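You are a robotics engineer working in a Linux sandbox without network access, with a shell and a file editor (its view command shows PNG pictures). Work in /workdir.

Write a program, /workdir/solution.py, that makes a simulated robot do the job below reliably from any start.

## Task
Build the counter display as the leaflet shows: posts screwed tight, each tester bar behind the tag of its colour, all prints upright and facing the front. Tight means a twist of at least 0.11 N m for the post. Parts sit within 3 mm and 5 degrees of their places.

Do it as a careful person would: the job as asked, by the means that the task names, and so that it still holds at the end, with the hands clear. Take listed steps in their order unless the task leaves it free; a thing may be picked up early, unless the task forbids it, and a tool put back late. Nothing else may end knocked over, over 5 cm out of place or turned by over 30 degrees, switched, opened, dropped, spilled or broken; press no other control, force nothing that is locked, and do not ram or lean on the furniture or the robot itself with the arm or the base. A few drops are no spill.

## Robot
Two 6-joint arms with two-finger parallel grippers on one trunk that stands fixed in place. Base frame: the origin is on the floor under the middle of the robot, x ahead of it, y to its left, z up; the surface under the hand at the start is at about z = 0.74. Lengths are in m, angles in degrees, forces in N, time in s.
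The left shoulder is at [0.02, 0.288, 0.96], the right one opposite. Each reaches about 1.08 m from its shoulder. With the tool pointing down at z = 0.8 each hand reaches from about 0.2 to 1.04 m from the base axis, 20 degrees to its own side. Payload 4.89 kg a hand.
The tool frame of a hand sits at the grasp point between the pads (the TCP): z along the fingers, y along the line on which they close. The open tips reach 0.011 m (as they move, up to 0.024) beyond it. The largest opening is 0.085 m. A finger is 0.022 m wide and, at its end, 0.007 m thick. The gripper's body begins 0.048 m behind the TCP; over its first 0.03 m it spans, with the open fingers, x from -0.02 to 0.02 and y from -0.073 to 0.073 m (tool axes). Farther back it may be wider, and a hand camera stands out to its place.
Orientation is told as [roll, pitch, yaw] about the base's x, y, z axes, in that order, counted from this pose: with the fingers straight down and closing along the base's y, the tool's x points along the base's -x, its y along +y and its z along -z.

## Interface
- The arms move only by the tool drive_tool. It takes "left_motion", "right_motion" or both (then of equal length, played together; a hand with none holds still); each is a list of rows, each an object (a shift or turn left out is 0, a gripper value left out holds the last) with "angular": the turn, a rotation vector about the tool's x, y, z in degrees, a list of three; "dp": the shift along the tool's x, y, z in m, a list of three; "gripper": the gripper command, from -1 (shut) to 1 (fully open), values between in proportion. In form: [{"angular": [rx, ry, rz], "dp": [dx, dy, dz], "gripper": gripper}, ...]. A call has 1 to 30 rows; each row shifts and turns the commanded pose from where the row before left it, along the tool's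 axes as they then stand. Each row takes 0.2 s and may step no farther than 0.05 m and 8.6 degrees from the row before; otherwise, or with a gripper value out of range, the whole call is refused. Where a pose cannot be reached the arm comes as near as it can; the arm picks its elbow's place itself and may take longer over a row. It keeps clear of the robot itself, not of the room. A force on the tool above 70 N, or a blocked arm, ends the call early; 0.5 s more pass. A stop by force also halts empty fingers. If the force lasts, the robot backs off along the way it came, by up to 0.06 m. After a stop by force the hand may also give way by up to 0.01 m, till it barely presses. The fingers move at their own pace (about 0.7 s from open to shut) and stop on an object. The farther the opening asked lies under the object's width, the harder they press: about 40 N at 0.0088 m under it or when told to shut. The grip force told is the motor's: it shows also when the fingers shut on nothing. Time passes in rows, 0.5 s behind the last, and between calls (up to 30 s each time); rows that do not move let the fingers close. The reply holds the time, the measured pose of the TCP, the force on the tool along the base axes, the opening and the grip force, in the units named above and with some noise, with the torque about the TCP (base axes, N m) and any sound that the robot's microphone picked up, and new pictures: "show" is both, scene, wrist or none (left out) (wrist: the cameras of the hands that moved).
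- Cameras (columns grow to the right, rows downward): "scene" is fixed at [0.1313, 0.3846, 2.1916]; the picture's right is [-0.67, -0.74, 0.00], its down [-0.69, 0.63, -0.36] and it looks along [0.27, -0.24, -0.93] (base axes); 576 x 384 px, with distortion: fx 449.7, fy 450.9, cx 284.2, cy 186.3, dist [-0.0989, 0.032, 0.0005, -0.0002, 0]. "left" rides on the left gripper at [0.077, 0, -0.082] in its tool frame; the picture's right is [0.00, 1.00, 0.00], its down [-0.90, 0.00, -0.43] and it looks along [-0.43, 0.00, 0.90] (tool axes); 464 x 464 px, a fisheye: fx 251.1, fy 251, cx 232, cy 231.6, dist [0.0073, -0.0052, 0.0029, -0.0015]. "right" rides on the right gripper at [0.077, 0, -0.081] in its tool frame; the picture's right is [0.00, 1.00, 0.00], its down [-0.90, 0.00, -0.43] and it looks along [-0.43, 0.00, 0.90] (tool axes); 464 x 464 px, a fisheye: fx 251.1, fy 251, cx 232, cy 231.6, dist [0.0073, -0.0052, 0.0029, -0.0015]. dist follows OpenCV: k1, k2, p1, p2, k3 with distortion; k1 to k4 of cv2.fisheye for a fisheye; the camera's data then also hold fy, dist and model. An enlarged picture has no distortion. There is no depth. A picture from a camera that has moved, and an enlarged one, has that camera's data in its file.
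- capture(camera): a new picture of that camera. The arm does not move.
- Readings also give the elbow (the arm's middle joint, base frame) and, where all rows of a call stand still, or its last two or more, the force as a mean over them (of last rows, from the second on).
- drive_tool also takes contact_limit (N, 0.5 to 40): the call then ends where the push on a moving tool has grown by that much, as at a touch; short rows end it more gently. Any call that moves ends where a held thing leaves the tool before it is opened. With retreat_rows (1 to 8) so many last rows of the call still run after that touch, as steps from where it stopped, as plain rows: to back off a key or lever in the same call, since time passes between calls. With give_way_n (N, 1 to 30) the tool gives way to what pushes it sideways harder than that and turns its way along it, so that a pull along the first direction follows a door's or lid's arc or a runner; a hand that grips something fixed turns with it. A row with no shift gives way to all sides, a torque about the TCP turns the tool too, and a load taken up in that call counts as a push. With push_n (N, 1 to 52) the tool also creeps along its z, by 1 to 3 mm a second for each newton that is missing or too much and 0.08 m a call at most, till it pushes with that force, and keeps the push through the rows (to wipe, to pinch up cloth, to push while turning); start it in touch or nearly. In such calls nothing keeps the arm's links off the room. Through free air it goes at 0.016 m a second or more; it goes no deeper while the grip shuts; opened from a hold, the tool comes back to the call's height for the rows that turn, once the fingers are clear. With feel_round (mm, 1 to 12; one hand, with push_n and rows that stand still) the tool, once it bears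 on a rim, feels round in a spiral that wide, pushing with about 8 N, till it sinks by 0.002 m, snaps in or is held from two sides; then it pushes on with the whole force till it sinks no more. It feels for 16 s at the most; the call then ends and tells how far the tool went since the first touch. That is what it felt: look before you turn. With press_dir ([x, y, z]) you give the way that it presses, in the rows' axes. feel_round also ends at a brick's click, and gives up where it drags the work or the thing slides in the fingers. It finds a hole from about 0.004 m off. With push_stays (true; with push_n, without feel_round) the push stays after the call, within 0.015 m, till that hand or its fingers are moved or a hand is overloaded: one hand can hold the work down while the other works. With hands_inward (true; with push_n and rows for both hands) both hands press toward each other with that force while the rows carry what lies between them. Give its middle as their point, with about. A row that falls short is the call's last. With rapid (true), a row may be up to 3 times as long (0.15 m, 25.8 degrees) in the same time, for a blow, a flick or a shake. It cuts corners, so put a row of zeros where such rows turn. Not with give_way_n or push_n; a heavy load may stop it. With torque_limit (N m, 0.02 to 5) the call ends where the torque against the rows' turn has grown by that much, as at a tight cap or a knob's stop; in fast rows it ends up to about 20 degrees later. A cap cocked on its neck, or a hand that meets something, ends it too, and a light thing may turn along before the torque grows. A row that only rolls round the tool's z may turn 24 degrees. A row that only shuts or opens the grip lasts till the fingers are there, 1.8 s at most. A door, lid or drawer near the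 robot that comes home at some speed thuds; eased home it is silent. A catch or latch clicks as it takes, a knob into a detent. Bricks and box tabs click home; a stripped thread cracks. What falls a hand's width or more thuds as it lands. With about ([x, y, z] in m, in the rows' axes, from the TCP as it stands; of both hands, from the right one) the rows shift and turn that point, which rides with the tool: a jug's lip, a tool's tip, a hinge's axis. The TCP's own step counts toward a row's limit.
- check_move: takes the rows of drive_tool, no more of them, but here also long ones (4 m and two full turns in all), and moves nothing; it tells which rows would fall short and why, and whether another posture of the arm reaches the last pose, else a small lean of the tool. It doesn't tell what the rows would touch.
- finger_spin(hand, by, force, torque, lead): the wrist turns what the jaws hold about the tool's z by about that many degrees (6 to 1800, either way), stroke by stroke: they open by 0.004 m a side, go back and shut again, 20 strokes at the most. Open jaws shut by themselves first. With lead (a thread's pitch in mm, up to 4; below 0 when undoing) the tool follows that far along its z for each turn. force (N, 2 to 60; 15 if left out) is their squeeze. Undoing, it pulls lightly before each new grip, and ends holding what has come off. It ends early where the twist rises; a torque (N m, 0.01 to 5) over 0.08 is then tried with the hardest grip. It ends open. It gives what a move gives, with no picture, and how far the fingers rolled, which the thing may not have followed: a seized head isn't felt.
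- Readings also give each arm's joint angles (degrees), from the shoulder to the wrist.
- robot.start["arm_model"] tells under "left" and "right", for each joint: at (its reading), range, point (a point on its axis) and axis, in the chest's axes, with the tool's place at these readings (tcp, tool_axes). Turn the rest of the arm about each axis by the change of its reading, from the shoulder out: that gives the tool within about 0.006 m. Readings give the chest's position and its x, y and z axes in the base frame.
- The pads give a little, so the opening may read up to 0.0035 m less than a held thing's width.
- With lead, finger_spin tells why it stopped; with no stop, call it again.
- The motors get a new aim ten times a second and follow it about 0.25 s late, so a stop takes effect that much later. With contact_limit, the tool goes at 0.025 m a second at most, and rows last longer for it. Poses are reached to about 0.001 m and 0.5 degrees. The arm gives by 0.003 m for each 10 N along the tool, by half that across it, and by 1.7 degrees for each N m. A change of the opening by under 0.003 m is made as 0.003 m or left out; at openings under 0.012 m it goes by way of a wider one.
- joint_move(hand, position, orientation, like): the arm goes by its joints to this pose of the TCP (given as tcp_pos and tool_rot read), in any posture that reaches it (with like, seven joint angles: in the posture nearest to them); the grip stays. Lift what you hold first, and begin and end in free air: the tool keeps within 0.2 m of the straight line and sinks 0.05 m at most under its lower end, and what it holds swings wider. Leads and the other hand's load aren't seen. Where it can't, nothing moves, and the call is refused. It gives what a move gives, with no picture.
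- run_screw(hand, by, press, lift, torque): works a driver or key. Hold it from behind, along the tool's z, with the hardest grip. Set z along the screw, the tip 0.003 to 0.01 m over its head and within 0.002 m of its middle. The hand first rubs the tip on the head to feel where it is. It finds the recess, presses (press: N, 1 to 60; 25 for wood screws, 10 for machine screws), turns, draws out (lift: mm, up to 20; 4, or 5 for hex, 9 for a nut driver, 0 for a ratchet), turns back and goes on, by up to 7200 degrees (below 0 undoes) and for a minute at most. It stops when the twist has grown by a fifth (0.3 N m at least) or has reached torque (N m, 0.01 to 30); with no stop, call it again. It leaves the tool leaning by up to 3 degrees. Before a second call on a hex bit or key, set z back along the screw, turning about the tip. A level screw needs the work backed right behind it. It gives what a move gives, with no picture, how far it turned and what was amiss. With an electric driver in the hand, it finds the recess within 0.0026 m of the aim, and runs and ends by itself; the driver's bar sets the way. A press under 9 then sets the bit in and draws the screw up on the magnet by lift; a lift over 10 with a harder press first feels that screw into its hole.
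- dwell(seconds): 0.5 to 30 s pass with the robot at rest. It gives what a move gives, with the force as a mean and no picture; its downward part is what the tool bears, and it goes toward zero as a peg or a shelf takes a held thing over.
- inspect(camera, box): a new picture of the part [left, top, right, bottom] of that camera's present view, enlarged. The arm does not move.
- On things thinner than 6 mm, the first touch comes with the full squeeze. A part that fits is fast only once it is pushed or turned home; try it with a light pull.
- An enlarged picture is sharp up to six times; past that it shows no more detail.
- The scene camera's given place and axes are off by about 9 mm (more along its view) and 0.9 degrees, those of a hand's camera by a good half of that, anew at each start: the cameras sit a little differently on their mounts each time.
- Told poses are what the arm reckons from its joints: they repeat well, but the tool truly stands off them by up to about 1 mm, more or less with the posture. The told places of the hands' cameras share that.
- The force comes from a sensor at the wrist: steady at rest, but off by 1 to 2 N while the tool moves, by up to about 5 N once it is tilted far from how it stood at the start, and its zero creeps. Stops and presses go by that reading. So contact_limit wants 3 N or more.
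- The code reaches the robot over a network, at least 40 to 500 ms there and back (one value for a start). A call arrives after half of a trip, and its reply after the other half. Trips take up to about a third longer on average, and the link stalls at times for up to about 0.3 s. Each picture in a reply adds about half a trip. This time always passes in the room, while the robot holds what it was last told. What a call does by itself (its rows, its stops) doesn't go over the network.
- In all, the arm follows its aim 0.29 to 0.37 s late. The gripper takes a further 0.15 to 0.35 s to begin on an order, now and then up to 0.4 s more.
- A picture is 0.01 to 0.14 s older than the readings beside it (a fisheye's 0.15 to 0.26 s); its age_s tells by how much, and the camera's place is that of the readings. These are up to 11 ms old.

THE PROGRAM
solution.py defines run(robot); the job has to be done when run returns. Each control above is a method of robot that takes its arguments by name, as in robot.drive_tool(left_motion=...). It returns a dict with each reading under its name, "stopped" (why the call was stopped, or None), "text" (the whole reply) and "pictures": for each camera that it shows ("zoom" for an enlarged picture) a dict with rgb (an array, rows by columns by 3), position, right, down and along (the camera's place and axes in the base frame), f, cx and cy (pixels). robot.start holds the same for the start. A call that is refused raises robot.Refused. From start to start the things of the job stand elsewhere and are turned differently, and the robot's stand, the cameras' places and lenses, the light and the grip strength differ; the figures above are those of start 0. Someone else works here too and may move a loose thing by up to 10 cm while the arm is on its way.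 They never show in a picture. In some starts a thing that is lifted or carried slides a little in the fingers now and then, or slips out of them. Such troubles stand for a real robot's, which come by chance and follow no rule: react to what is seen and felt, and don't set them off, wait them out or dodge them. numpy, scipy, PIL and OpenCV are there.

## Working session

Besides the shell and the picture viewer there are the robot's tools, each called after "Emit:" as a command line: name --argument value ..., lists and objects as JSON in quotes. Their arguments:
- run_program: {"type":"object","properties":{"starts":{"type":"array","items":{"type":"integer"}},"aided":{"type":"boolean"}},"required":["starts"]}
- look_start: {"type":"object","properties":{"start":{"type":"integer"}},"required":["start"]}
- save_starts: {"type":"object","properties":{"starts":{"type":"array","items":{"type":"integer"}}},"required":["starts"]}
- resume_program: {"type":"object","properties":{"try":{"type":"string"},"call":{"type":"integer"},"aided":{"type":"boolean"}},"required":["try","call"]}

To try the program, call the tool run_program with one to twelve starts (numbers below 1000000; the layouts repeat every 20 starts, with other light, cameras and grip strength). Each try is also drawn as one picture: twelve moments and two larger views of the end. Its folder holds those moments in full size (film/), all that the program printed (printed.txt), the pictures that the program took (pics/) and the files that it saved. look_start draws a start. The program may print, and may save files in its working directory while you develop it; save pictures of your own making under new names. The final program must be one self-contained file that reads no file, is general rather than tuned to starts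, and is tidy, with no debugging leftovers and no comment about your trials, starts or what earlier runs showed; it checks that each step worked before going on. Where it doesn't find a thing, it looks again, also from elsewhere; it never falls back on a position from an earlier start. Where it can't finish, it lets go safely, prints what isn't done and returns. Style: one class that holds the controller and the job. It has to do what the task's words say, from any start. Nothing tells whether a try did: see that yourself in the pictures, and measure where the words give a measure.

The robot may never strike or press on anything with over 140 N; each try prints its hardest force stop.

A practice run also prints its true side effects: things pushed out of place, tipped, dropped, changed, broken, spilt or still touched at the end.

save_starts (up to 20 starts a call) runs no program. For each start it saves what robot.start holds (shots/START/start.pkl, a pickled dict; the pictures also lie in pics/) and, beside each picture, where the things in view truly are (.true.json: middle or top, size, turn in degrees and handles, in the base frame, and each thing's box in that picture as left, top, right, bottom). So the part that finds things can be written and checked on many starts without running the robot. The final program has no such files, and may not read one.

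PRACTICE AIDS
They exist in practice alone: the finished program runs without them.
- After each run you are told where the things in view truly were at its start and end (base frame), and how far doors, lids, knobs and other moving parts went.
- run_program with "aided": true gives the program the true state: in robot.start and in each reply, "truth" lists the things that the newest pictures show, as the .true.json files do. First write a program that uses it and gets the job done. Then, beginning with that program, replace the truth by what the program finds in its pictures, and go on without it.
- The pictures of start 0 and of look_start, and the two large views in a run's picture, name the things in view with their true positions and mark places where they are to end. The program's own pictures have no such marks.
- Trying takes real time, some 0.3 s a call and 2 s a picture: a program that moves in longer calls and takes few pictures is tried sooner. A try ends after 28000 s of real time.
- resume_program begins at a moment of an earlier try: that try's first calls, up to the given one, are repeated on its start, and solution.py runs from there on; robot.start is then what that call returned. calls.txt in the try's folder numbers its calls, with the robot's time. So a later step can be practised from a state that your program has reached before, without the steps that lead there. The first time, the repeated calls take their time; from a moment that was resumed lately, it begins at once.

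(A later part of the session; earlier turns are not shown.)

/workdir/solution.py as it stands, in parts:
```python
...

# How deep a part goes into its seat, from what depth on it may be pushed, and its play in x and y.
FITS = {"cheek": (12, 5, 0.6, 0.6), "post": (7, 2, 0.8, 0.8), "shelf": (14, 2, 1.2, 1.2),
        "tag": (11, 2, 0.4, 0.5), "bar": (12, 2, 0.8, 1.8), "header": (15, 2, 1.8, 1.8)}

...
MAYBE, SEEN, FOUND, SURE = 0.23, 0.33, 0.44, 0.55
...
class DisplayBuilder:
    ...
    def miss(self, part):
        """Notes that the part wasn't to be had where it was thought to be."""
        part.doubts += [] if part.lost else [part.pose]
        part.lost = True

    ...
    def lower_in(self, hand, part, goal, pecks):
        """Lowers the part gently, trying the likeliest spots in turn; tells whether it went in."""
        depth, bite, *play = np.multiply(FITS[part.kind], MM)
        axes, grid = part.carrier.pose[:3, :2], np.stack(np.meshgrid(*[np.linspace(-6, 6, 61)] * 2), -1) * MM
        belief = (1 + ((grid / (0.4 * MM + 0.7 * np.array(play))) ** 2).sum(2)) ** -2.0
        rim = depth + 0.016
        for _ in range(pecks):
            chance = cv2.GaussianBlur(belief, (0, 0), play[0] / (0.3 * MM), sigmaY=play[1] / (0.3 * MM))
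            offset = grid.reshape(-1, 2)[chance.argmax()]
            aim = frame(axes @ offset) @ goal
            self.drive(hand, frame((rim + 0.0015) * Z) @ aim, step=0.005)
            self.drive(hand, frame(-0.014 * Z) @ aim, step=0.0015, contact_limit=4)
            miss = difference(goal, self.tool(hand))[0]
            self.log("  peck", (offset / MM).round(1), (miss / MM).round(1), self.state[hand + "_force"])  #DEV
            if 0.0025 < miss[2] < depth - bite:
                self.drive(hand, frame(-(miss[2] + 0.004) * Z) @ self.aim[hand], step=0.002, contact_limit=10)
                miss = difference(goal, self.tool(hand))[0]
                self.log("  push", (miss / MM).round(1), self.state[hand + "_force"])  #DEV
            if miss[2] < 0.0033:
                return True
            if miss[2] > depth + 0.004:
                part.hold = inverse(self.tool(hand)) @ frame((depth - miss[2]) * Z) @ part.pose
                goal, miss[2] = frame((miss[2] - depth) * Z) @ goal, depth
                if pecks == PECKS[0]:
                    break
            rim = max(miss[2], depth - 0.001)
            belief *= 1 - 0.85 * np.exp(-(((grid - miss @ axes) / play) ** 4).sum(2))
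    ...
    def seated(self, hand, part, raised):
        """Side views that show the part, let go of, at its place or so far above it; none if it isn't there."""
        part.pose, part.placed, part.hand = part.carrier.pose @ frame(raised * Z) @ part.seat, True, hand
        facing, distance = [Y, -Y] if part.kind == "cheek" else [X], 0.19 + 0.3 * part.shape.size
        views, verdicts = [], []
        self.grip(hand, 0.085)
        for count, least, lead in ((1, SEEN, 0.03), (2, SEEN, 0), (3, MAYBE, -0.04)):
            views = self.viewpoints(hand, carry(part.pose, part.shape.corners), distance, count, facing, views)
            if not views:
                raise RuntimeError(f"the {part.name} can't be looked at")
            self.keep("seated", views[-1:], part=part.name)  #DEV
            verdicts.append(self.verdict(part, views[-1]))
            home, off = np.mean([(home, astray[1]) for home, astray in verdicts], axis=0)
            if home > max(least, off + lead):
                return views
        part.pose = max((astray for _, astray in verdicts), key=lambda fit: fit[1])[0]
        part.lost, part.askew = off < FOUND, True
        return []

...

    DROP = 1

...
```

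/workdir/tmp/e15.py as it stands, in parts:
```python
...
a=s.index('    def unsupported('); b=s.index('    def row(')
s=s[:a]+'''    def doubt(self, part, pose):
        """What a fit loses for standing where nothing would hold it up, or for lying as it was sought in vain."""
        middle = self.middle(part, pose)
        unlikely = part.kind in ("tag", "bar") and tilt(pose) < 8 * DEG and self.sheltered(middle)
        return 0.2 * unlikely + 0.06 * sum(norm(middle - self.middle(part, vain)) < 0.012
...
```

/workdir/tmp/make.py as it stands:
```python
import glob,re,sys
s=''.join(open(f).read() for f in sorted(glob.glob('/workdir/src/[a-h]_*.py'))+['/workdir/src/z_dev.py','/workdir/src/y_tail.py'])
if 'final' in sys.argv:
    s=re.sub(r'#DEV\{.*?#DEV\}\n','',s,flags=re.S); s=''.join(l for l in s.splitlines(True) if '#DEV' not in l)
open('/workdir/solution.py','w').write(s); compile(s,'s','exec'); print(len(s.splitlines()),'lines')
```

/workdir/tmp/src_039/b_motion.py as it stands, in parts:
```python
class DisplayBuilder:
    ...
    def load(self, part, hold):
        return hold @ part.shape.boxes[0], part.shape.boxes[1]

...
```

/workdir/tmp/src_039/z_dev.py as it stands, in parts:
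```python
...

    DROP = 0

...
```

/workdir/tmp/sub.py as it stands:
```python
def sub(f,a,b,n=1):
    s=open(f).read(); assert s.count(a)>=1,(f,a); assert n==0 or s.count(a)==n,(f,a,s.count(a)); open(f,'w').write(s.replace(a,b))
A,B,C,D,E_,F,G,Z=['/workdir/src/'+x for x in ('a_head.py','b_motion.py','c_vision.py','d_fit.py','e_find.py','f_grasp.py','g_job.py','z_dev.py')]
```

View /workdir/tmp/a.png

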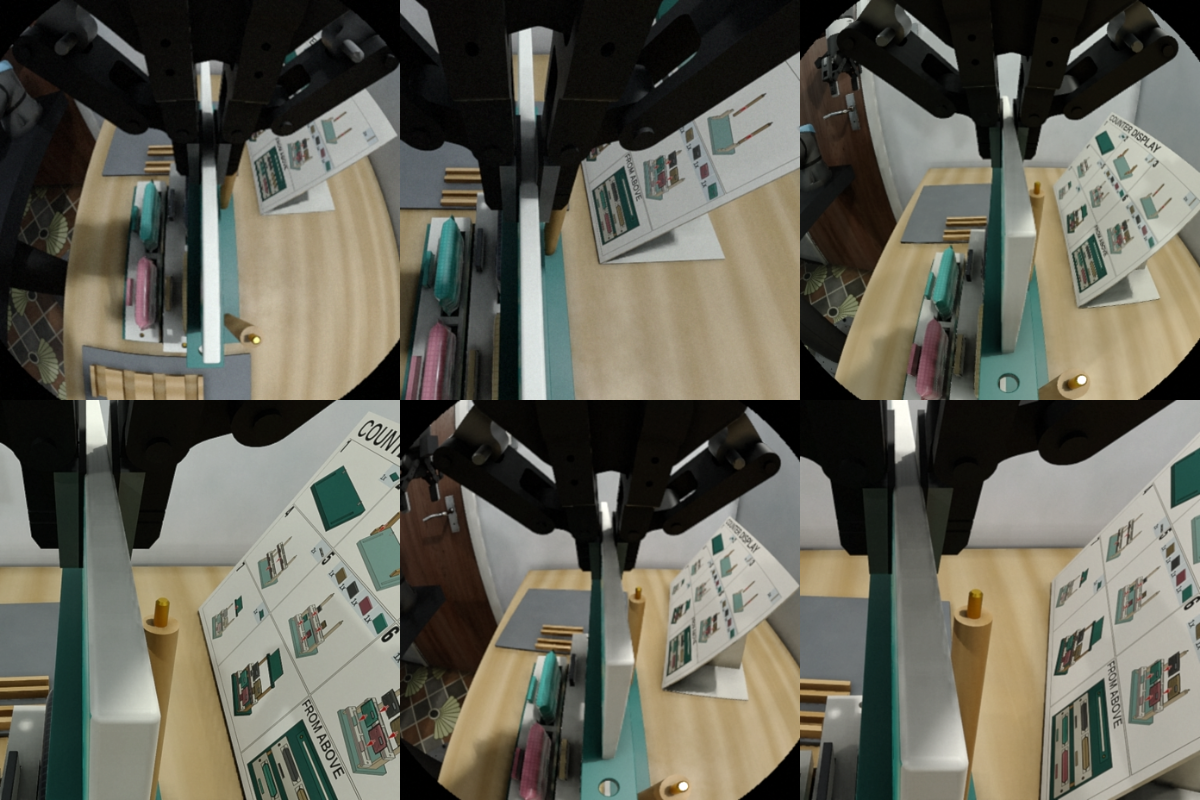

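```bash
cd /workdir/tmp; cat > e20.py <<'E'
from sub import *
sub(A,'''# How deep a part goes into its seat, from what depth on it may be pushed, and its play in x and y.
FITS = {"cheek": (12, 5, 0.6, 0.6), "post": (7, 2, 0.8, 0.8), "shelf": (14, 2, 1.2, 1.2),
        "tag": (11, 2, 0.4, 0.5), "bar": (12, 2, 0.8, 1.8), "header": (15, 2, 1.8, 1.8)}''',
'''# How deep a part goes into its seat, from what depth on it may be pushed, how far short of
# the bottom it may seem to stop, and its play in x and y.
FITS = {"cheek": (12, 5, 3.3, 0.6, 0.6), "post": (7, 2, 3.3, 0.8, 0.8), "shelf": (14, 2, 3.3, 1.2, 1.2),
        "tag": (11, 2, 2.5, 0.4, 0.5), "bar": (12, 2, 2.5, 0.8, 1.8), "header": (15, 2, 3.3, 1.8, 1.8)}''')
sub(G,'depth, bite, *play =','depth, bite, short, *play =')
sub(G,'if miss[2] < 0.0033:','if miss[2] < short:')
sub(G,'''        for count, least, lead in ((1, SEEN, 0.03), (2, SEEN, 0), (3, MAYBE, -0.04)):
''','''        leads = (0.03, 0.03, 0.03) if part.kind == "bar" else (0.03, 0, -0.04)
        for count, least, lead in zip((1, 2, 3), (SEEN, SEEN, MAYBE), leads):
''')
sub(Z,'DROP = 1','DROP = 0')
E
python e20.py; cd ..; python tmp/make.py final; grep -nE "DEV|Spy|log\(|keep\(|sabotage|DROP|truth|open\(" solution.py; awk 'length>120' solution.py; sed -n 148,470p solution.py
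```

```text
1911 lines
706:        tone = np.log(view.rgb + 25)
717:        red, green, blue = np.log(cv2.GaussianBlur(rgb, (0, 0), 1.2) + 4).transpose(2, 0, 1)
1008:                tones.append(np.log(view.rgb[at][free] + 10))
1389:        lumps.sort(key=lambda lump: np.linalg.norm((lump.mean(0) - self.middle(part))[:2]) / 0.12 - np.log(len(lump)))
# How far before a part the hand stops to look, and the size of the cells in which a fallen part is traced.
STANDOFF, CELL = 0.07, 0.004


def frame(shift=(0, 0, 0), turn=(0, 0, 0)):
    """The pose, or stack of poses, with this position and rotation vector."""
    shift, turn = np.broadcast_arrays(np.asarray(shift, float), np.asarray(turn, float))
    pose = np.tile(np.eye(4), shift.shape[:-1] + (1, 1))
    rotation = Rotation.from_rotvec(turn.reshape(-1, 3).copy()).as_matrix()
    pose[..., :3, :3] = rotation.reshape(shift.shape + (3,))
    pose[..., :3, 3] = shift
    return pose


def from_axes(x, y, z, origin=(0, 0, 0)):
    pose = np.eye(4)
    pose[:3] = np.column_stack([x, y, z, origin])
    return pose


def inverse(pose):
    return np.linalg.inv(pose)


def carry(pose, points):
    """Points (..., n, 3) moved by poses (..., 4, 4)."""
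    return (pose[..., :3, :3] @ points.swapaxes(-1, -2) + pose[..., :3, 3:]).swapaxes(-1, -2)


def dot(a, b):
    return np.einsum("...i,...i", a, b)


def norm(vectors):
    return np.sqrt(dot(vectors, vectors))


def unit(vectors):
    return vectors / (norm(vectors)[..., None] + 1e-12)


def difference(start, end):
    """The shift and the turn, in base axes, that lead from one pose to another."""
    turn = Rotation.from_matrix(end[:3, :3] @ start[:3, :3].T).as_rotvec()
    return end[:3, 3] - start[:3, 3], turn


def between(start, end, shares):
    """Poses at these shares of the straight way from one pose to another."""
    shift, turn = difference(start, end)
    shares = np.asarray(shares, float)[..., None]
    poses = frame(turn=shares * turn) @ start
    poses[..., :3, 3] = start[:3, 3] + shares * shift
    return poses


def tilt(pose):
    """The angle between a pose's z and the vertical, either way up."""
    return np.arctan2(norm(pose[:2, 2]), abs(pose[2, 2]))


def square(middle, reach):
    """The x and y range round a point."""
    return np.repeat(middle[:2], 2) + np.array([-1, 1, -1, 1]) * reach


def ring(count):
    """So many level directions all round."""
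    angles = np.arange(count)[:, None] * 2 * np.pi / count
    return np.cos(angles) * X + np.sin(angles) * Y


def yaws(count):
    """So many even turns round z."""
    return frame(turn=np.arange(count)[:, None] * 2 * np.pi / count * Z)


def combined(first, second):
    """Each of the first poses times each of the second."""
    return (first[:, None] @ second).reshape(-1, 4, 4)


def downward(count, *leans):
    """Tool poses, turned so many ways, that point straight down or lean all round by these degrees."""
    return combined(frame(turn=np.vstack([0 * Z] + [lean * DEG * ring(8) for lean in leans])), yaws(count) @ DOWN)


def best_of(poses, count, measure):
    """So many of the poses with the highest measure, the best first."""
    values = [measure(poses[i:i + 4000]) for i in range(0, len(poses), 4000)]
    return poses[np.argsort(-np.concatenate([[], *values]))[:count]]


def boxes_of(ranges, scale=MM):
    """Boxes (pose of the middle, half sizes) for rows of x, y and z ranges."""
    ranges = np.array(ranges, float).reshape(-1, 3, 2) * scale
    return frame(ranges.mean(2)), np.abs(ranges[..., 1] - ranges[..., 0]) / 2


def below(height):
    """A box that fills the room before the robot up to this height."""
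    return boxes_of([(0, 2, -2, 2, 0, height)], 1)


def joined(groups):
    """One set of boxes out of several."""
    return tuple(np.concatenate(column) for column in zip(*groups))


def point_gaps(points, boxes, half):
    """Least distance of each of the points (..., 3) from any of the boxes."""
    local = carry(inverse(boxes), points.reshape(-1, 3))
    return norm(np.maximum(np.abs(local) - half[:, None], 0)).min(0).reshape(points.shape[:-1])


def box_gaps(poses, half, others, other_half):
    """Least gap between each of the boxes (..., n) and any of the other boxes (m)."""
    flat = poses.reshape(-1, 4, 4)
    half = np.broadcast_to(half, poses.shape[:-2] + (3,)).reshape(-1, 3)
    back = inverse(others)
    middles = carry(back, flat[:, :3, 3])
    rough = np.linalg.norm(np.maximum(np.abs(middles) - other_half[:, None], 0), axis=2)
    j, i = np.nonzero(rough - np.linalg.norm(half, axis=1) < 0.03)
    own = np.swapaxes(back[j, :3, :3] @ flat[i, :3, :3], 1, 2)
    crossed = np.cross(np.eye(3)[:, None], own[:, None]).reshape(-1, 9, 3) + 1e-7 * Z
    axes = np.concatenate([np.broadcast_to(np.eye(3), own.shape), own, unit(crossed)], 1)
    apart = (np.abs(axes @ middles[j, i][..., None]) - np.abs(axes) @ other_half[j][..., None]
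             - np.abs(axes @ np.swapaxes(own, 1, 2)) @ half[i][..., None])
    gaps = np.full(len(flat), 0.03)
    np.minimum.at(gaps, i, apart[..., 0].max(1, initial=-1))
    return gaps.reshape(poses.shape[:-2])


def ray_box(origins, rays, pose, half):
    """How far the rays run till they meet the box; infinite where they miss it."""
    start = (origins - pose[:3, 3]) @ pose[:3, :3]
    rays = rays @ pose[:3, :3] + 1e-12
    low, high = (-half - start) / rays, (half - start) / rays
    enter, leave = np.minimum(low, high).max(-1), np.maximum(low, high).min(-1)
    return np.where((enter < leave) & (leave > 0), enter, np.inf)


def fingertip(width):
    """How far the fingertips reach beyond the TCP at this opening."""
    return np.sqrt(0.0575 ** 2 - (width / 2 - 0.0055) ** 2) - 0.033


def gripper_boxes(width):
    """The gripper in its tool frame; the last box is its camera."""
    pad, tip = width / 2 / MM, fingertip(width) / MM
    knuckle, wide = pad + 31, 62 + 0.28 * pad
    finger = [(11, pad, pad + 7.5, tip - 6, tip), (11, pad, pad + 14.5, tip - 43, tip - 6),
              (14, pad + 2, knuckle, tip - 53, tip - 43),
              (15, pad + 2, (knuckle + wide) / 2, tip - 72, tip - 53),
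              (19, 10, wide, -78 - 0.4 * pad, tip - 72)]
    return boxes_of([(-x, x, s * a, s * b, c, d) for x, a, b, c, d in finger for s in (1, -1)]
                    + [(-20, 20, -38, 38, -100, -48), (-36, 36, -36, 36, -200, -95),
                       (-58, -30, -18, 18, -125, -84), (66, 100, -20, 20, -118, -80)])


def make_shape(blocks=(), rods=(), pockets=(), holes=(), pillow=(), prints=(), marks=()):
    """Samples of a shape's edges and coloured faces, and the boxes that it fills."""
    edges, skin = [], []
    ranges = [b[:6] for b in blocks] + [(x - r, x + r, y - r, y + r, a, b) for x, y, a, b, r, _ in rods]
    limits = np.array(ranges, float).reshape(-1, 3, 2)
    pitch = max(np.ptp(limits) / 30, 2.5)

    def spaced(start, end, least=5):
        count = max(least, int(np.linalg.norm(end - start) / pitch))
        return start + (np.arange(count)[:, None] + 1) / (count + 1) * (end - start)

    def buried(point, own):
        inside = ((point > limits[..., 0]) & (point < limits[..., 1])).all(1)
        return np.delete(inside, own).any()

    def line(start, end, first, second, radius=0, own=-1):
        for point in spaced(start, end):
            rim = point + radius * unit(first + second)
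            if own < 0 or not any(buried(rim + s * (first - second), own) for s in (1, -1)):
                edges.append((point, unit(end - start), first, second, radius, own))

    def paint(point, normal, colour, own):
        for mark in marks:
            if (mark[0:6:2] <= point).all() and (point <= mark[1:6:2]).all():
                colour = mark[6]
        if colour and not buried(point + normal, own):
            skin.append((point, normal, colour))

    for own, (*_, radius, colour) in enumerate(blocks):
        middle, half = limits[own].mean(1), np.ptp(limits[own], axis=1) / 2
        for (a, b, c), s in itertools.product([(X, Y, Z), (Y, Z, X), (Z, X, Y)], (1, -1)):
            for t in (1, -1) if colour else ():
                corner, run = middle + (s * a + t * b) * (half - radius), c * (half - radius)
                line(corner - run, corner + run, s * a, t * b, radius, own)
            inner = np.maximum(half - radius, half / 2)
            for u, v in itertools.product(spaced(-b * inner, b * inner, 1), spaced(-c * inner, c * inner, 1)):
                paint(middle + s * a * half + u + v, s * a, colour, own)
    for own, (x, y, low, high, radius, colour) in enumerate(rods, len(blocks)):
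        foot, head = np.array([x, y, low], float), np.array([x, y, high], float)
        for out in ring(4):
            line(foot, head, out, np.cross(Z, out), radius, own)
        for out in ring(0 if colour else 12):
            edges.append((head + (radius - 0.9) * out - 0.9 * Z, np.cross(Z, out), Z, out, 0.9, own))
        for out in ring(20 if colour else 0):
            edges += [(end + radius * out, np.cross(Z, out), up, out, 0, own) for end, up in ((foot, -Z), (head, Z))]
            for point in spaced(foot, head)[::3]:
                paint(point + radius * out, out, colour, own)
    for x0, x1, y0, y1, z in pockets:
        corners = np.array([(x0, y0, z), (x1, y0, z), (x1, y1, z), (x0, y1, z)], float)
        for start, end in zip(corners, np.roll(corners, -1, 0)):
            line(start, end, Z, np.cross(Z, unit(end - start)))
    for sx, sy, sz in itertools.product((1, -1), repeat=3) if pillow else ():
        middle = limits[0].mean(1)
        knots = (np.array(pillow)[:, :3] - middle) * (sx, sy, sz) + middle
        for start, end, (*_, radius) in zip(knots, knots[1:], pillow):
            along = unit(end - start)
            out, up = unit(np.cross(along, Z)) * sx * sy, unit(np.cross(X, along)) * sy * sz
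            edges += [(point - radius * (out + up), along, up, out, radius, int(radius < 2))
                      for point in spaced(start, end, 3)]
            if start[1] and sz > 0:
                edges += [(point - 2 * out, Z, before, out, 2, 1)
                          for point in spaced(start * (1, 1, 0) + 6 * Z, start - 6 * Z)[::2]]
            before = out
        fin = middle + sy * limits[1, 1, 1] * Y
        faces = unit(0.1 * sy * Y + X), unit(0.1 * sy * Y - X)
        edges += [(fin + (sx + 2) * sz * z * Z, Z, *faces, 0, 1) for z in (6, 9)]
    for x, *course in prints:
        corners = np.array([(x, y, z) for y, z in zip(course[::2], course[1::2])])
        legible = unit(np.sign(x) * X - 0.4 * Z)
        for start, end in zip(corners, corners[1:]):
            edges += [(point, unit(end - start), legible, legible, 0, -1) for point in spaced(start, end, 2)]
    for x, y, z, radius in holes:
        edges += [((x, y, z) + radius * out, np.cross(Z, out), Z, -out, 0, -1) for out in ring(8)]
    return packed(edges, skin, limits)


def packed(edges, skin, limits):
    """A shape in metres, its samples shuffled so that any first few stand for the whole."""
    order = np.random.default_rng(0).permutation
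    point, along, first, second, radius, owner = map(np.float32, zip(*[edges[i] for i in order(len(edges))]))
    spot, facing, colour = map(np.array, zip(*[skin[i] for i in order(len(skin))[:120]]))
    corners = np.array(list(itertools.chain(*[itertools.product(*limit) for limit in limits]))) * MM
    return Record(point=point * MM, along=along, first=first, second=second, radius=radius * MM, owner=owner,
                  spot=np.float32(spot * MM), facing=np.float32(facing), colour=colour, boxes=boxes_of(limits),
                  corners=corners, middle=(corners.min(0) + corners.max(0)) / 2, size=norm(np.ptp(corners, axis=0)),
                  edges=edges, skin=skin, limits=limits)


def assemble(pieces):
    """One shape out of several, each with its shift, without the samples that lie under another piece."""
    edges, skin, limits = [], [], []
    for shape, shift in pieces:
        edges += [(point + shift, *rest, own + len(limits) * (own >= 0)) for point, *rest, own in shape.edges]
        skin += [(point + shift, *rest) for point, *rest in shape.skin]
        limits += list(shape.limits + np.array(shift)[:, None])
    low, high = np.array(limits).transpose(2, 0, 1)

    def covered(point):
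        return ((low[:, :2] < point[:2]).all(1) & (point[:2] < high[:, :2]).all(1) & (point[2] < low[:, 2] + 13)).any()

    return packed([edge for edge in edges if not covered(edge[0] + (edge[4] + 1) * (edge[2] + edge[3]))],
                  [spot for spot in skin if spot[1][2] > 0 and not covered(spot[0] + Z)], np.array(limits))


def make_grasps(shape, ways):
    """Tool poses in the part's frame, from all sides and to several depths, with their widths and costs."""
    grasps = []
    for cost, axis, width, anchors in ways:
        alongs = frame(turn=np.arange(0, 360, 15)[:, None] * DEG * axis)[:, :3, :3] @ (Y if axis[0] else X)
        poses, half = gripper_boxes((width + 3) * MM)
        for anchor, along, past, closing in itertools.product(anchors, alongs, (8, 4.5, 1.5, 0), (axis, -axis)):
            origin = np.multiply(anchor, MM) + (past * MM - fingertip(width * MM)) * along
            tool = from_axes(np.cross(closing, along), closing, along, origin)
            if box_gaps(tool @ poses, half, *shape.boxes).min() > MM:
                grasps.append(Record(tool=tool, width=width * MM, cost=cost + (8 - past) * 0.12))
    return grasps


def project(view, points, camera=None):
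    """Pixels of points, and the points' distances from the camera."""
    back = inverse(view.camera if camera is None else camera).astype(points.dtype)
    x, y, z = np.moveaxis(carry(back, points), -1, 0)
    across = np.sqrt(x * x + y * y) + 1e-9
    if view.lens is None:
        scale = 1 / np.maximum(z, 1e-3)
    else:
        angle = np.arctan2(across, z)
        scale = angle * np.polyval(view.lens, angle * angle) / across
    return np.moveaxis([x * scale, y * scale], 0, -1) * view.focal + view.centre, np.sqrt(across * across + z * z)


def edge_misses(view, pose, points, pixels, normals, camera=None):
    """How many pixels the points of a shape at this pose lie beside the edges that they were matched with."""
    return dot(project(view, carry(pose, points), camera)[0] - pixels, normals)


def outline(shape, poses, eye, count=None):
    """Where the shape's edges lie as seen from the eye, which show, and which are its silhouette."""
    point, first, second, radius = (a[:count] for a in (shape.point, shape.first, shape.second, shape.radius))
    eyes = np.einsum("...ji,...j->...i", poses[..., :3, :3], np.float32(eye) - poses[..., :3, 3])
    a = eyes @ first.T - (point * first).sum(1) - radius / 2
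    b = eyes @ second.T - (point * second).sum(1) - radius / 2
    rim = (a > 0) != (b > 0)
    out = np.where(rim, np.abs(b), 1)[..., None, :] * first.T + np.where(rim, np.abs(a), 1)[..., None, :] * second.T
    out, turns = unit(out.swapaxes(-1, -2)), poses * np.float32([1, 1, 1, 0])
    along, out, shows = carry(turns, shape.along[:count]), carry(turns, out), rim | ((a > 0) & (radius < 1.5 * MM))
    return carry(poses, point) + radius[:, None] * out, along, out, shows, rim


class DisplayBuilder:
    """Looks, plans and drives both arms to build the display. A failed step raises RuntimeError."""

    def __init__(self, robot):
        self.robot = robot
        self.state = robot.start
        self.failures = (RuntimeError, ValueError, robot.Refused)
        self.random = np.random.default_rng(0)
        self.shapes = {kind: make_shape(**spec) for kind, spec in SHAPES.items()}
        self.grasps = {kind: make_grasps(self.shapes[kind], ways) for kind, ways in GRASPS.items()}
        self.skew = {hand: np.eye(4) for hand in SIDE}
        self.mount = {hand: np.eye(4) for hand in SIDE}
        self.aim = {hand: self.tool(hand) for hand in SIDE}
        self.held = {hand: None for hand in SIDE}
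```

```bash
cd /workdir; cp -r src tmp/src_043; cp solution.py tmp/final_043.py; tail -8 solution.py; python -m pyflakes solution.py 2>&1 | head
```

```text
        except self.failures as trouble:
            print(f"Stopped: {trouble}. Not done:", ", ".join(part.name for part in waiting))
        finally:
            self.leave()


def run(robot):
    DisplayBuilder(robot).build()
python3.13: No module named pyflakes
```

Emit:
run_program --starts '[280,281,283,285,286,288,292,297]'

```text
start 280: the program ran to its end; ended at 1769 s after 535 calls; force stops 0; side effects: none; picture: runs/043_start280/film.png
truly, at the start (base frame, m): stepped cheek middle [0.558, 0.281, 0.801], turned -91.0 degrees; stepped cheek middle [0.557, 0.234, 0.801], turned -91.0 degrees; display shelf middle [0.512, 0.472, 0.757], turned -176.0 degrees; tester soap bar middle [0.501, -0.224, 0.78], turned -89.0 degrees; scent tag middle [0.614, -0.324, 0.763], turned -89.0 degrees; tester soap bar middle [0.613, -0.223, 0.78], turned -89.0 degrees; scent tag middle [0.502, -0.325, 0.763], turned -89.0 degrees; display shelf middle [0.56, 0.355, 0.757], turned -1.0 degrees; tester soap bar middle [0.557, -0.224, 0.78], turned -89.0 degrees; scent tag middle [0.446, -0.326, 0.763], turned -89.0 degrees; tester soap bar middle [0.445, -0.225, 0.78], turned -89.0 degrees; scent tag middle [0.558, -0.325, 0.763], turned -89.0 degrees; header sign middle [0.787, -0.341, 0.785], turned -102.0 degrees; post middle [0.462, -0.393, 0.851], turned 91.0 degrees; post middle [0.542, -0.392, 0.851], turned 91.0 degrees; display base middle [0.593, 0.03, 0.756], turned -90.0 degrees
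truly, at the end (base frame, m): stepped cheek middle [0.571, -0.108, 0.797], turned -90.0 degrees; stepped cheek middle [0.572, 0.164, 0.797], turned -90.0 degrees; display shelf middle [0.608, 0.028, 0.843], turned -90.0 degrees; tester soap bar middle [0.547, 0.091, 0.81], turned -90.0 degrees; scent tag middle [0.516, 0.091, 0.794], turned -90.0 degrees; tester soap bar middle [0.546, -0.037, 0.81], turned -90.0 degrees; scent tag middle [0.515, -0.037, 0.794], turned -90.0 degrees; display shelf middle [0.535, 0.028, 0.783], turned -90.0 degrees; tester soap bar middle [0.619, 0.092, 0.87], turned -90.0 degrees; scent tag middle [0.587, 0.092, 0.854], turned -90.0 degrees; tester soap bar middle [0.619, -0.036, 0.87], turned -90.0 degrees; scent tag middle [0.588, -0.036, 0.854], turned -90.0 degrees; header sign middle [0.675, 0.029, 0.994], turned -90.0 degrees; post middle [0.675, -0.082, 0.861], turned 93.0 degrees; post middle [0.675, 0.138, 0.861], turned -175.0 degrees; shelf board middle [0.56, 0.349, 0.75], turned -91.0 degrees

start 281: the program ran to its end; ended at 1593 s after 503 calls; force stops 0; side effects: none; picture: runs/043_start281/film.png
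truly, at the start (base frame, m): stepped cheek middle [0.507, 0.425, 0.801], turned -84.0 degrees; stepped cheek middle [0.512, 0.378, 0.801], turned -84.0 degrees; display shelf middle [0.488, 0.586, 0.757], turned 6.0 degrees; tester soap bar middle [0.449, -0.125, 0.78], turned -90.0 degrees; scent tag middle [0.561, -0.226, 0.763], turned -90.0 degrees; tester soap bar middle [0.561, -0.125, 0.78], turned -90.0 degrees; scent tag middle [0.449, -0.226, 0.763], turned -90.0 degrees; display shelf middle [0.498, 0.499, 0.757], turned 6.0 degrees; tester soap bar middle [0.505, -0.125, 0.78], turned -90.0 degrees; scent tag middle [0.393, -0.226, 0.763], turned -90.0 degrees; tester soap bar middle [0.393, -0.125, 0.78], turned -90.0 degrees; scent tag middle [0.505, -0.226, 0.763], turned -90.0 degrees; header sign middle [0.71, -0.148, 0.791], turned -134.0 degrees; post middle [0.408, -0.293, 0.851], turned 90.0 degrees; post middle [0.488, -0.293, 0.851], turned 90.0 degrees; display base middle [0.543, 0.13, 0.756], turned -90.0 degrees
truly, at the end (base frame, m): stepped cheek middle [0.522, -0.007, 0.797], turned -90.0 degrees; stepped cheek middle [0.522, 0.265, 0.797], turned -90.0 degrees; display shelf middle [0.557, 0.129, 0.843], turned -90.0 degrees; tester soap bar middle [0.497, 0.195, 0.81], turned -90.0 degrees; scent tag middle [0.466, 0.194, 0.794], turned -89.0 degrees; tester soap bar middle [0.496, 0.066, 0.81], turned -90.0 degrees; scent tag middle [0.466, 0.066, 0.794], turned -90.0 degrees; display shelf middle [0.486, 0.13, 0.783], turned -90.0 degrees; tester soap bar middle [0.569, 0.194, 0.87], turned -90.0 degrees; scent tag middle [0.538, 0.193, 0.854], turned -91.0 degrees; tester soap bar middle [0.568, 0.065, 0.87], turned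 -90.0 degrees; scent tag middle [0.537, 0.065, 0.854], turned -90.0 degrees; header sign middle [0.625, 0.128, 0.994], turned -90.0 degrees; post middle [0.625, 0.019, 0.861], turned 91.0 degrees; post middle [0.626, 0.239, 0.861], turned 119.0 degrees; shelf board middle [0.499, 0.493, 0.75], turned -84.0 degrees

start 283: the program ran to its end; ended at 1425 s after 482 calls; force stops 0; side effects: none; picture: runs/043_start283/film.png
truly, at the start (base frame, m): stepped cheek middle [0.56, 0.258, 0.801], turned -85.0 degrees; stepped cheek middle [0.564, 0.212, 0.801], turned -85.0 degrees; display shelf middle [0.547, 0.42, 0.757], turned 5.0 degrees; tester soap bar middle [0.499, -0.275, 0.78], turned -90.0 degrees; scent tag middle [0.611, -0.376, 0.763], turned -90.0 degrees; tester soap bar middle [0.611, -0.275, 0.78], turned -90.0 degrees; scent tag middle [0.499, -0.376, 0.763], turned -90.0 degrees; display shelf middle [0.554, 0.332, 0.757], turned 5.0 degrees; tester soap bar middle [0.555, -0.275, 0.78], turned -90.0 degrees; scent tag middle [0.443, -0.376, 0.763], turned -90.0 degrees; tester soap bar middle [0.443, -0.275, 0.78], turned -90.0 degrees; scent tag middle [0.555, -0.376, 0.763], turned -90.0 degrees; header sign middle [0.738, -0.366, 0.791], turned -107.0 degrees; post middle [0.458, -0.443, 0.851], turned 90.0 degrees; post middle [0.538, -0.443, 0.851], turned 90.0 degrees; display base middle [0.593, -0.02, 0.756], turned -90.0 degrees
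truly, at the end (base frame, m): stepped cheek middle [0.572, -0.157, 0.797], turned -90.0 degrees; stepped cheek middle [0.572, 0.115, 0.797], turned -90.0 degrees; display shelf middle [0.609, -0.021, 0.843], turned -90.0 degrees; tester soap bar middle [0.546, 0.042, 0.81], turned -89.0 degrees; scent tag middle [0.515, 0.043, 0.794], turned -91.0 degrees; tester soap bar middle [0.546, -0.085, 0.81], turned -90.0 degrees; scent tag middle [0.515, -0.085, 0.794], turned -90.0 degrees; display shelf middle [0.535, -0.021, 0.783], turned -90.0 degrees; tester soap bar middle [0.62, 0.042, 0.87], turned -90.0 degrees; scent tag middle [0.589, 0.043, 0.854], turned -90.0 degrees; tester soap bar middle [0.62, -0.086, 0.87], turned -90.0 degrees; scent tag middle [0.589, -0.085, 0.854], turned -91.0 degrees; header sign middle [0.676, -0.021, 0.994], turned -90.0 degrees; post middle [0.675, -0.131, 0.861], turned 95.0 degrees; post middle [0.676, 0.089, 0.861], turned 178.0 degrees; shelf board middle [0.554, 0.326, 0.75], turned -85.0 degrees

start 285: the program ran to its end; ended at 1569 s after 531 calls; force stops 0; side effects: none; picture: runs/043_start285/film.png
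truly, at the start (base frame, m): stepped cheek middle [0.694, 0.261, 0.801], turned -87.0 degrees; stepped cheek middle [0.696, 0.214, 0.801], turned -87.0 degrees; display shelf middle [0.685, 0.423, 0.757], turned 3.0 degrees; tester soap bar middle [0.649, -0.275, 0.78], turned -90.0 degrees; scent tag middle [0.761, -0.376, 0.763], turned -90.0 degrees; tester soap bar middle [0.761, -0.275, 0.78], turned -90.0 degrees; scent tag middle [0.649, -0.376, 0.763], turned -90.0 degrees; display shelf middle [0.69, 0.335, 0.757], turned 3.0 degrees; tester soap bar middle [0.705, -0.275, 0.78], turned -90.0 degrees; scent tag middle [0.593, -0.376, 0.763], turned -90.0 degrees; tester soap bar middle [0.593, -0.275, 0.78], turned -90.0 degrees; scent tag middle [0.705, -0.376, 0.763], turned -90.0 degrees; header sign middle [0.941, -0.301, 0.785], turned -93.0 degrees; post middle [0.608, -0.443, 0.851], turned 90.0 degrees; post middle [0.688, -0.443, 0.851], turned 90.0 degrees; display base middle [0.743, -0.02, 0.756], turned -90.0 degrees
truly, at the end (base frame, m): stepped cheek middle [0.72, -0.157, 0.797], turned -90.0 degrees; stepped cheek middle [0.72, 0.114, 0.797], turned -90.0 degrees; display shelf middle [0.756, -0.021, 0.843], turned -90.0 degrees; tester soap bar middle [0.694, 0.041, 0.81], turned -90.0 degrees; scent tag middle [0.663, 0.041, 0.794], turned -90.0 degrees; tester soap bar middle [0.694, -0.086, 0.81], turned -90.0 degrees; scent tag middle [0.663, -0.087, 0.794], turned -90.0 degrees; display shelf middle [0.683, -0.022, 0.783], turned -90.0 degrees; tester soap bar middle [0.768, 0.043, 0.87], turned -90.0 degrees; scent tag middle [0.736, 0.043, 0.854], turned -91.0 degrees; tester soap bar middle [0.767, -0.085, 0.87], turned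 -90.0 degrees; scent tag middle [0.736, -0.085, 0.854], turned -90.0 degrees; header sign middle [0.824, -0.022, 0.994], turned -90.0 degrees; post middle [0.824, -0.131, 0.861], turned 91.0 degrees; post middle [0.824, 0.089, 0.861], turned -151.0 degrees
truly, parts that move: room door lever turns from 0 (shut) to 40 (open) degrees: -0 at the start, -0 to -0 on the way, -0 at the end

start 286: the program ran to its end; ended at 1539 s after 477 calls; force stops 0; side effects: none; picture: runs/043_start286/film.png
truly, at the start (base frame, m): stepped cheek middle [0.569, 0.344, 0.801], turned -83.0 degrees; stepped cheek middle [0.574, 0.298, 0.801], turned -83.0 degrees; display shelf middle [0.548, 0.505, 0.757], turned 7.0 degrees; tester soap bar middle [0.502, -0.167, 0.78], turned -90.0 degrees; scent tag middle [0.613, -0.269, 0.763], turned -90.0 degrees; tester soap bar middle [0.614, -0.168, 0.78], turned -90.0 degrees; scent tag middle [0.501, -0.268, 0.763], turned -90.0 degrees; display shelf middle [0.559, 0.418, 0.757], turned 7.0 degrees; tester soap bar middle [0.558, -0.167, 0.78], turned -90.0 degrees; scent tag middle [0.445, -0.268, 0.763], turned -90.0 degrees; tester soap bar middle [0.446, -0.167, 0.78], turned -90.0 degrees; scent tag middle [0.557, -0.268, 0.763], turned -90.0 degrees; header sign middle [0.773, -0.175, 0.791], turned -155.0 degrees; post middle [0.46, -0.335, 0.851], turned 90.0 degrees; post middle [0.54, -0.335, 0.851], turned 90.0 degrees; display base middle [0.593, 0.08, 0.756], turned -90.0 degrees
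truly, at the end (base frame, m): stepped cheek middle [0.571, -0.057, 0.797], turned -90.0 degrees; stepped cheek middle [0.571, 0.215, 0.797], turned -90.0 degrees; display shelf middle [0.606, 0.079, 0.843], turned -90.0 degrees; tester soap bar middle [0.544, 0.141, 0.81], turned -90.0 degrees; scent tag middle [0.514, 0.142, 0.794], turned -90.0 degrees; tester soap bar middle [0.545, 0.014, 0.81], turned -90.0 degrees; scent tag middle [0.513, 0.014, 0.794], turned -90.0 degrees; display shelf middle [0.533, 0.078, 0.783], turned -90.0 degrees; tester soap bar middle [0.617, 0.145, 0.87], turned -90.0 degrees; scent tag middle [0.586, 0.142, 0.854], turned -89.0 degrees; tester soap bar middle [0.617, 0.015, 0.87], turned -90.0 degrees; scent tag middle [0.586, 0.014, 0.854], turned -89.0 degrees; header sign middle [0.675, 0.079, 0.994], turned -90.0 degrees; post middle [0.675, -0.031, 0.861], turned -176.0 degrees; post middle [0.675, 0.189, 0.861], turned 122.0 degrees; shelf board middle [0.56, 0.412, 0.75], turned -83.0 degrees

start 288: the program ran to its end; ended at 1616 s after 519 calls; force stops 0; side effects: none; picture: runs/043_start288/film.png
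truly, at the start (base frame, m): stepped cheek middle [0.653, 0.318, 0.801], turned -92.0 degrees; stepped cheek middle [0.652, 0.271, 0.801], turned -92.0 degrees; display shelf middle [0.658, 0.48, 0.757], turned -2.0 degrees; tester soap bar middle [0.599, -0.175, 0.78], turned -90.0 degrees; scent tag middle [0.711, -0.276, 0.763], turned -90.0 degrees; tester soap bar middle [0.711, -0.175, 0.78], turned -90.0 degrees; scent tag middle [0.599, -0.276, 0.763], turned -90.0 degrees; display shelf middle [0.655, 0.392, 0.757], turned -2.0 degrees; tester soap bar middle [0.655, -0.175, 0.78], turned -90.0 degrees; scent tag middle [0.543, -0.276, 0.763], turned -90.0 degrees; tester soap bar middle [0.543, -0.175, 0.78], turned -90.0 degrees; scent tag middle [0.655, -0.276, 0.763], turned -90.0 degrees; header sign middle [0.896, -0.258, 0.749], turned 95.0 degrees; post middle [0.558, -0.343, 0.851], turned 90.0 degrees; post middle [0.638, -0.343, 0.851], turned 90.0 degrees; goods board middle [0.658, -0.235, 0.751], turned -90.0 degrees
truly, at the end (base frame, m): stepped cheek middle [0.671, -0.057, 0.797], turned -90.0 degrees; stepped cheek middle [0.671, 0.215, 0.797], turned -90.0 degrees; display shelf middle [0.707, 0.08, 0.843], turned -90.0 degrees; tester soap bar middle [0.645, 0.143, 0.81], turned -90.0 degrees; scent tag middle [0.614, 0.142, 0.794], turned -90.0 degrees; tester soap bar middle [0.646, 0.014, 0.81], turned -90.0 degrees; scent tag middle [0.614, 0.014, 0.794], turned -89.0 degrees; display shelf middle [0.634, 0.079, 0.783], turned -90.0 degrees; tester soap bar middle [0.718, 0.144, 0.87], turned -90.0 degrees; scent tag middle [0.686, 0.144, 0.854], turned -90.0 degrees; tester soap bar middle [0.718, 0.016, 0.87], turned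 -89.0 degrees; scent tag middle [0.687, 0.015, 0.854], turned -90.0 degrees; header sign middle [0.774, 0.08, 0.994], turned -90.0 degrees; post middle [0.775, -0.03, 0.861], turned 159.0 degrees; post middle [0.774, 0.19, 0.861], turned 94.0 degrees; shelf board middle [0.655, 0.386, 0.75], turned -92.0 degrees

start 292: the program ran to its end; ended at 1533 s after 518 calls; force stops 0; side effects: none; picture: runs/043_start292/film.png
truly, at the start (base frame, m): stepped cheek middle [0.72, 0.234, 0.801], turned -89.0 degrees; stepped cheek middle [0.721, 0.187, 0.801], turned -89.0 degrees; display shelf middle [0.71, 0.429, 0.757], turned -3.0 degrees; tester soap bar middle [0.649, -0.275, 0.78], turned -90.0 degrees; scent tag middle [0.761, -0.376, 0.763], turned -90.0 degrees; tester soap bar middle [0.761, -0.275, 0.78], turned -90.0 degrees; scent tag middle [0.649, -0.376, 0.763], turned -90.0 degrees; display shelf middle [0.719, 0.308, 0.757], turned 1.0 degrees; tester soap bar middle [0.705, -0.275, 0.78], turned -90.0 degrees; scent tag middle [0.593, -0.376, 0.763], turned -90.0 degrees; tester soap bar middle [0.593, -0.275, 0.78], turned -90.0 degrees; scent tag middle [0.705, -0.376, 0.763], turned -90.0 degrees; header sign middle [0.909, -0.24, 0.785], turned -77.0 degrees; post middle [0.608, -0.443, 0.851], turned 90.0 degrees; post middle [0.688, -0.443, 0.851], turned 90.0 degrees; goods board middle [0.708, -0.335, 0.751], turned -90.0 degrees
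truly, at the end (base frame, m): stepped cheek middle [0.721, -0.157, 0.797], turned -90.0 degrees; stepped cheek middle [0.722, 0.115, 0.797], turned -90.0 degrees; display shelf middle [0.757, -0.021, 0.843], turned -90.0 degrees; tester soap bar middle [0.696, 0.042, 0.81], turned -90.0 degrees; scent tag middle [0.665, 0.043, 0.794], turned -89.0 degrees; tester soap bar middle [0.696, -0.086, 0.81], turned -90.0 degrees; scent tag middle [0.665, -0.086, 0.794], turned -90.0 degrees; display shelf middle [0.685, -0.021, 0.783], turned -90.0 degrees; tester soap bar middle [0.768, 0.042, 0.87], turned -90.0 degrees; scent tag middle [0.737, 0.042, 0.854], turned -90.0 degrees; tester soap bar middle [0.768, -0.085, 0.87], turned -90.0 degrees; scent tag middle [0.737, -0.086, 0.854], turned -90.0 degrees; header sign middle [0.825, -0.02, 0.994], turned -90.0 degrees; post middle [0.825, -0.131, 0.861], turned -175.0 degrees; post middle [0.825, 0.089, 0.861], turned 96.0 degrees
truly, parts that move: room door lever turns from 0 (shut) to 40 (open) degrees: -0 at the start, -0 to -0 on the way, -0 at the end

start 297: the program ran to its end; ended at 1857 s after 600 calls; force stops 0; side effects: none; picture: runs/043_start297/film.png
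truly, at the start (base frame, m): stepped cheek middle [0.633, 0.387, 0.801], turned -95.0 degrees; stepped cheek middle [0.63, 0.34, 0.801], turned -95.0 degrees; display shelf middle [0.647, 0.548, 0.757], turned -5.0 degrees; tester soap bar middle [0.599, -0.125, 0.78], turned -90.0 degrees; scent tag middle [0.711, -0.226, 0.763], turned -90.0 degrees; tester soap bar middle [0.711, -0.125, 0.78], turned -90.0 degrees; scent tag middle [0.599, -0.226, 0.763], turned -90.0 degrees; display shelf middle [0.64, 0.461, 0.757], turned -5.0 degrees; tester soap bar middle [0.655, -0.125, 0.78], turned -90.0 degrees; scent tag middle [0.543, -0.226, 0.763], turned -90.0 degrees; tester soap bar middle [0.543, -0.125, 0.78], turned -90.0 degrees; scent tag middle [0.655, -0.226, 0.763], turned -90.0 degrees; header sign middle [0.885, -0.169, 0.791], turned -155.0 degrees; post middle [0.558, -0.293, 0.851], turned 90.0 degrees; post middle [0.638, -0.293, 0.851], turned 90.0 degrees; display base middle [0.693, 0.13, 0.756], turned -90.0 degrees
truly, at the end (base frame, m): stepped cheek middle [0.672, -0.006, 0.797], turned -90.0 degrees; stepped cheek middle [0.671, 0.266, 0.797], turned -90.0 degrees; display shelf middle [0.708, 0.131, 0.843], turned -90.0 degrees; tester soap bar middle [0.646, 0.193, 0.81], turned -90.0 degrees; scent tag middle [0.614, 0.194, 0.794], turned -90.0 degrees; tester soap bar middle [0.646, 0.065, 0.81], turned -90.0 degrees; scent tag middle [0.614, 0.065, 0.794], turned -90.0 degrees; display shelf middle [0.634, 0.13, 0.783], turned -90.0 degrees; tester soap bar middle [0.719, 0.195, 0.87], turned -90.0 degrees; scent tag middle [0.688, 0.195, 0.854], turned -89.0 degrees; tester soap bar middle [0.72, 0.066, 0.87], turned -90.0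 degrees; scent tag middle [0.688, 0.066, 0.854], turned -90.0 degrees; header sign middle [0.775, 0.131, 0.994], turned -90.0 degrees; post middle [0.775, 0.021, 0.861], turned -173.0 degrees; post middle [0.775, 0.241, 0.861], turned 156.0 degrees; shelf board middle [0.639, 0.455, 0.75], turned -95.0 degrees
```

```bash
cd /workdir; ls runs/043_start280 runs/043_start280/film; cat runs/043_start*/printed.txt; python -c "
from PIL import Image
print(Image.open('runs/043_start280/film.png').size)"; grep -c "rose to the torque" runs/043_*/calls.txt; grep -m2 "finger_spin" runs/043_start280/calls.txt | cut -c1-400
```

```text
runs/043_start280:
calls.txt
film
film.png
pics
printed.txt
solution.py

runs/043_start280/film:
00_0s.png
01_57s.png
02_90s.png
03_169s.png
04_281s.png
05_354s.png
06_500s.png
07_688s.png
08_1010s.png
09_1391s.png
10_1545s.png
11_1769s.png
(1280, 1000)
runs/043_start280/calls.txt:0
runs/043_start281/calls.txt:0
runs/043_start283/calls.txt:0
runs/043_start285/calls.txt:0
runs/043_start286/calls.txt:0
runs/043_start288/calls.txt:0
runs/043_start292/calls.txt:0
runs/043_start297/calls.txt:0
168 607.3 s finger_spin
169 653.3 s finger_spin
```

View /workdir/runs/043_start297/film.png

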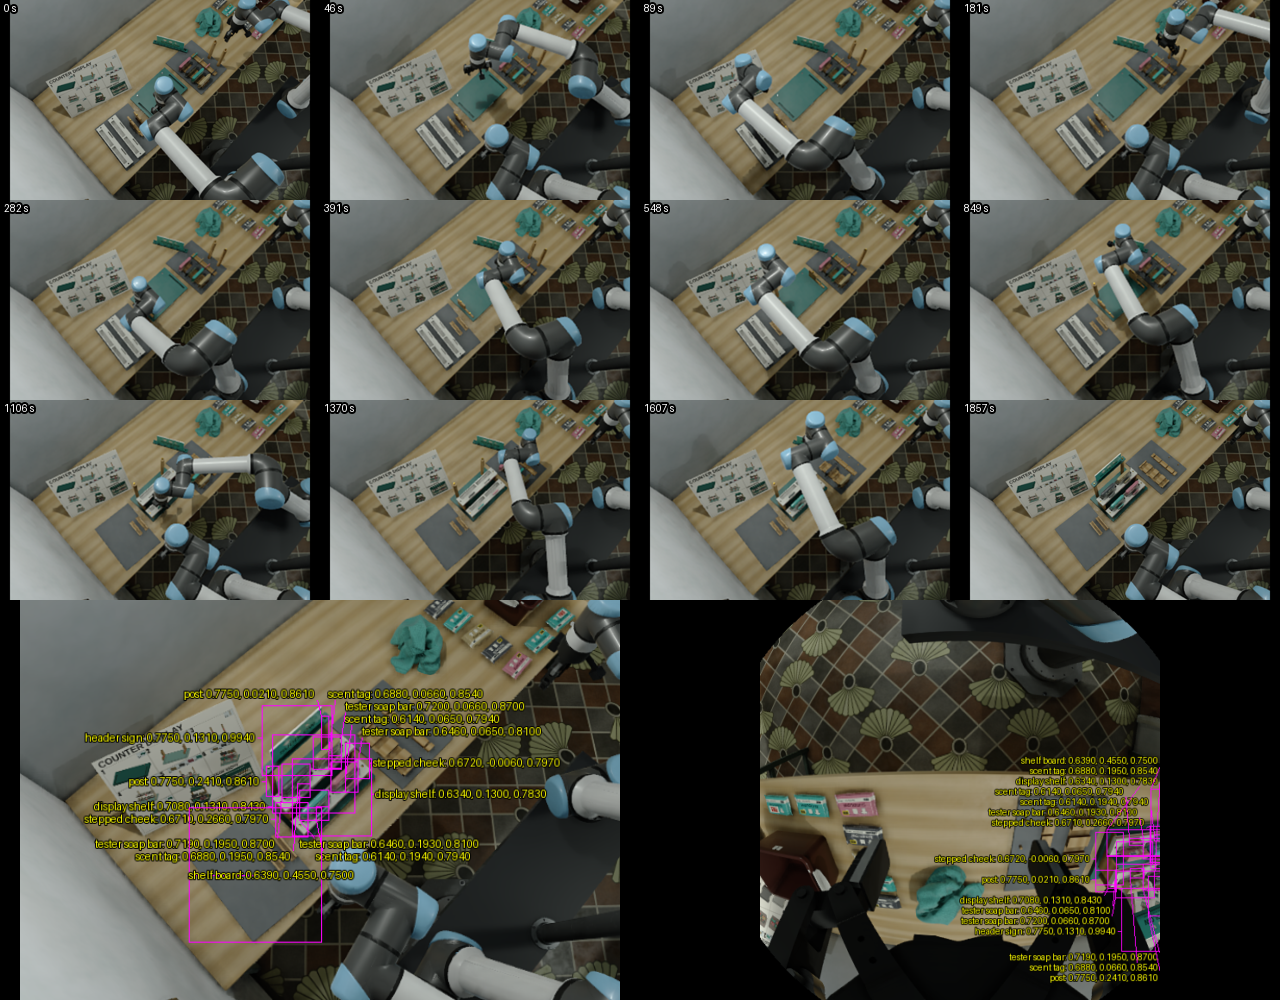

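```bash
cd /workdir; ls runs/043_start280/pics | tail -8; ls runs/043_start280/pics | wc -l; tail -14 runs/043_start280/calls.txt; for s in runs/043_*; do echo $s $(grep -c finger_spin $s/calls.txt); done
```

```text
575_zoom.json
575_zoom.png
577_right.json
577_right.png
578_zoom.json
578_zoom.png
586_zoom.json
586_zoom.png
348
522 1731.7 s capture
523 1732.3 s inspect
524 1736.0 s drive_tool
525 1736.4 s capture
526 1737.1 s inspect
527 1742.7 s drive_tool
528 1747.8 s drive_tool
529 1749.9 s drive_tool
530 1751.6 s drive_tool
531 1754.1 s drive_tool
532 1756.4 s drive_tool
533 1762.3 s drive_tool
534 1762.7 s inspect
535 1769.3 s drive_tool
runs/043_start280 4
runs/043_start281 4
runs/043_start283 4
runs/043_start285 4
runs/043_start286 4
runs/043_start288 4
runs/043_start292 4
runs/043_start297 4
```

```bash
cd /workdir; cat > tmp/ends.py <<'E'
import sys,glob,cv2,numpy as np,json
ims=[]
for r in sorted(glob.glob('/workdir/runs/%s*'%sys.argv[1])):
    f=sorted(glob.glob(r+'/pics/*_zoom.png'),key=lambda p:int(p.split('/')[-1].split('_')[0]))[-1]
    im=cv2.imread(f); im=np.clip(im*(215/np.percentile(im,97)),0,255).astype(np.uint8)
    d=json.load(open(f[:-3]+'json'))
    if d['down'][2]>0: im=im[::-1,::-1]
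    im=cv2.resize(im,(450,450)).copy(); cv2.putText(im,r[-3:],(5,20),0,.7,(0,0,255),2); ims.append(im)
while len(ims)%4: ims.append(ims[0]*0)
cv2.imwrite('/workdir/tmp/a.png',np.vstack([np.hstack(ims[i:i+4]) for i in range(0,len(ims),4)]))
E
python tmp/ends.py 043
```

```text
(no output)
```

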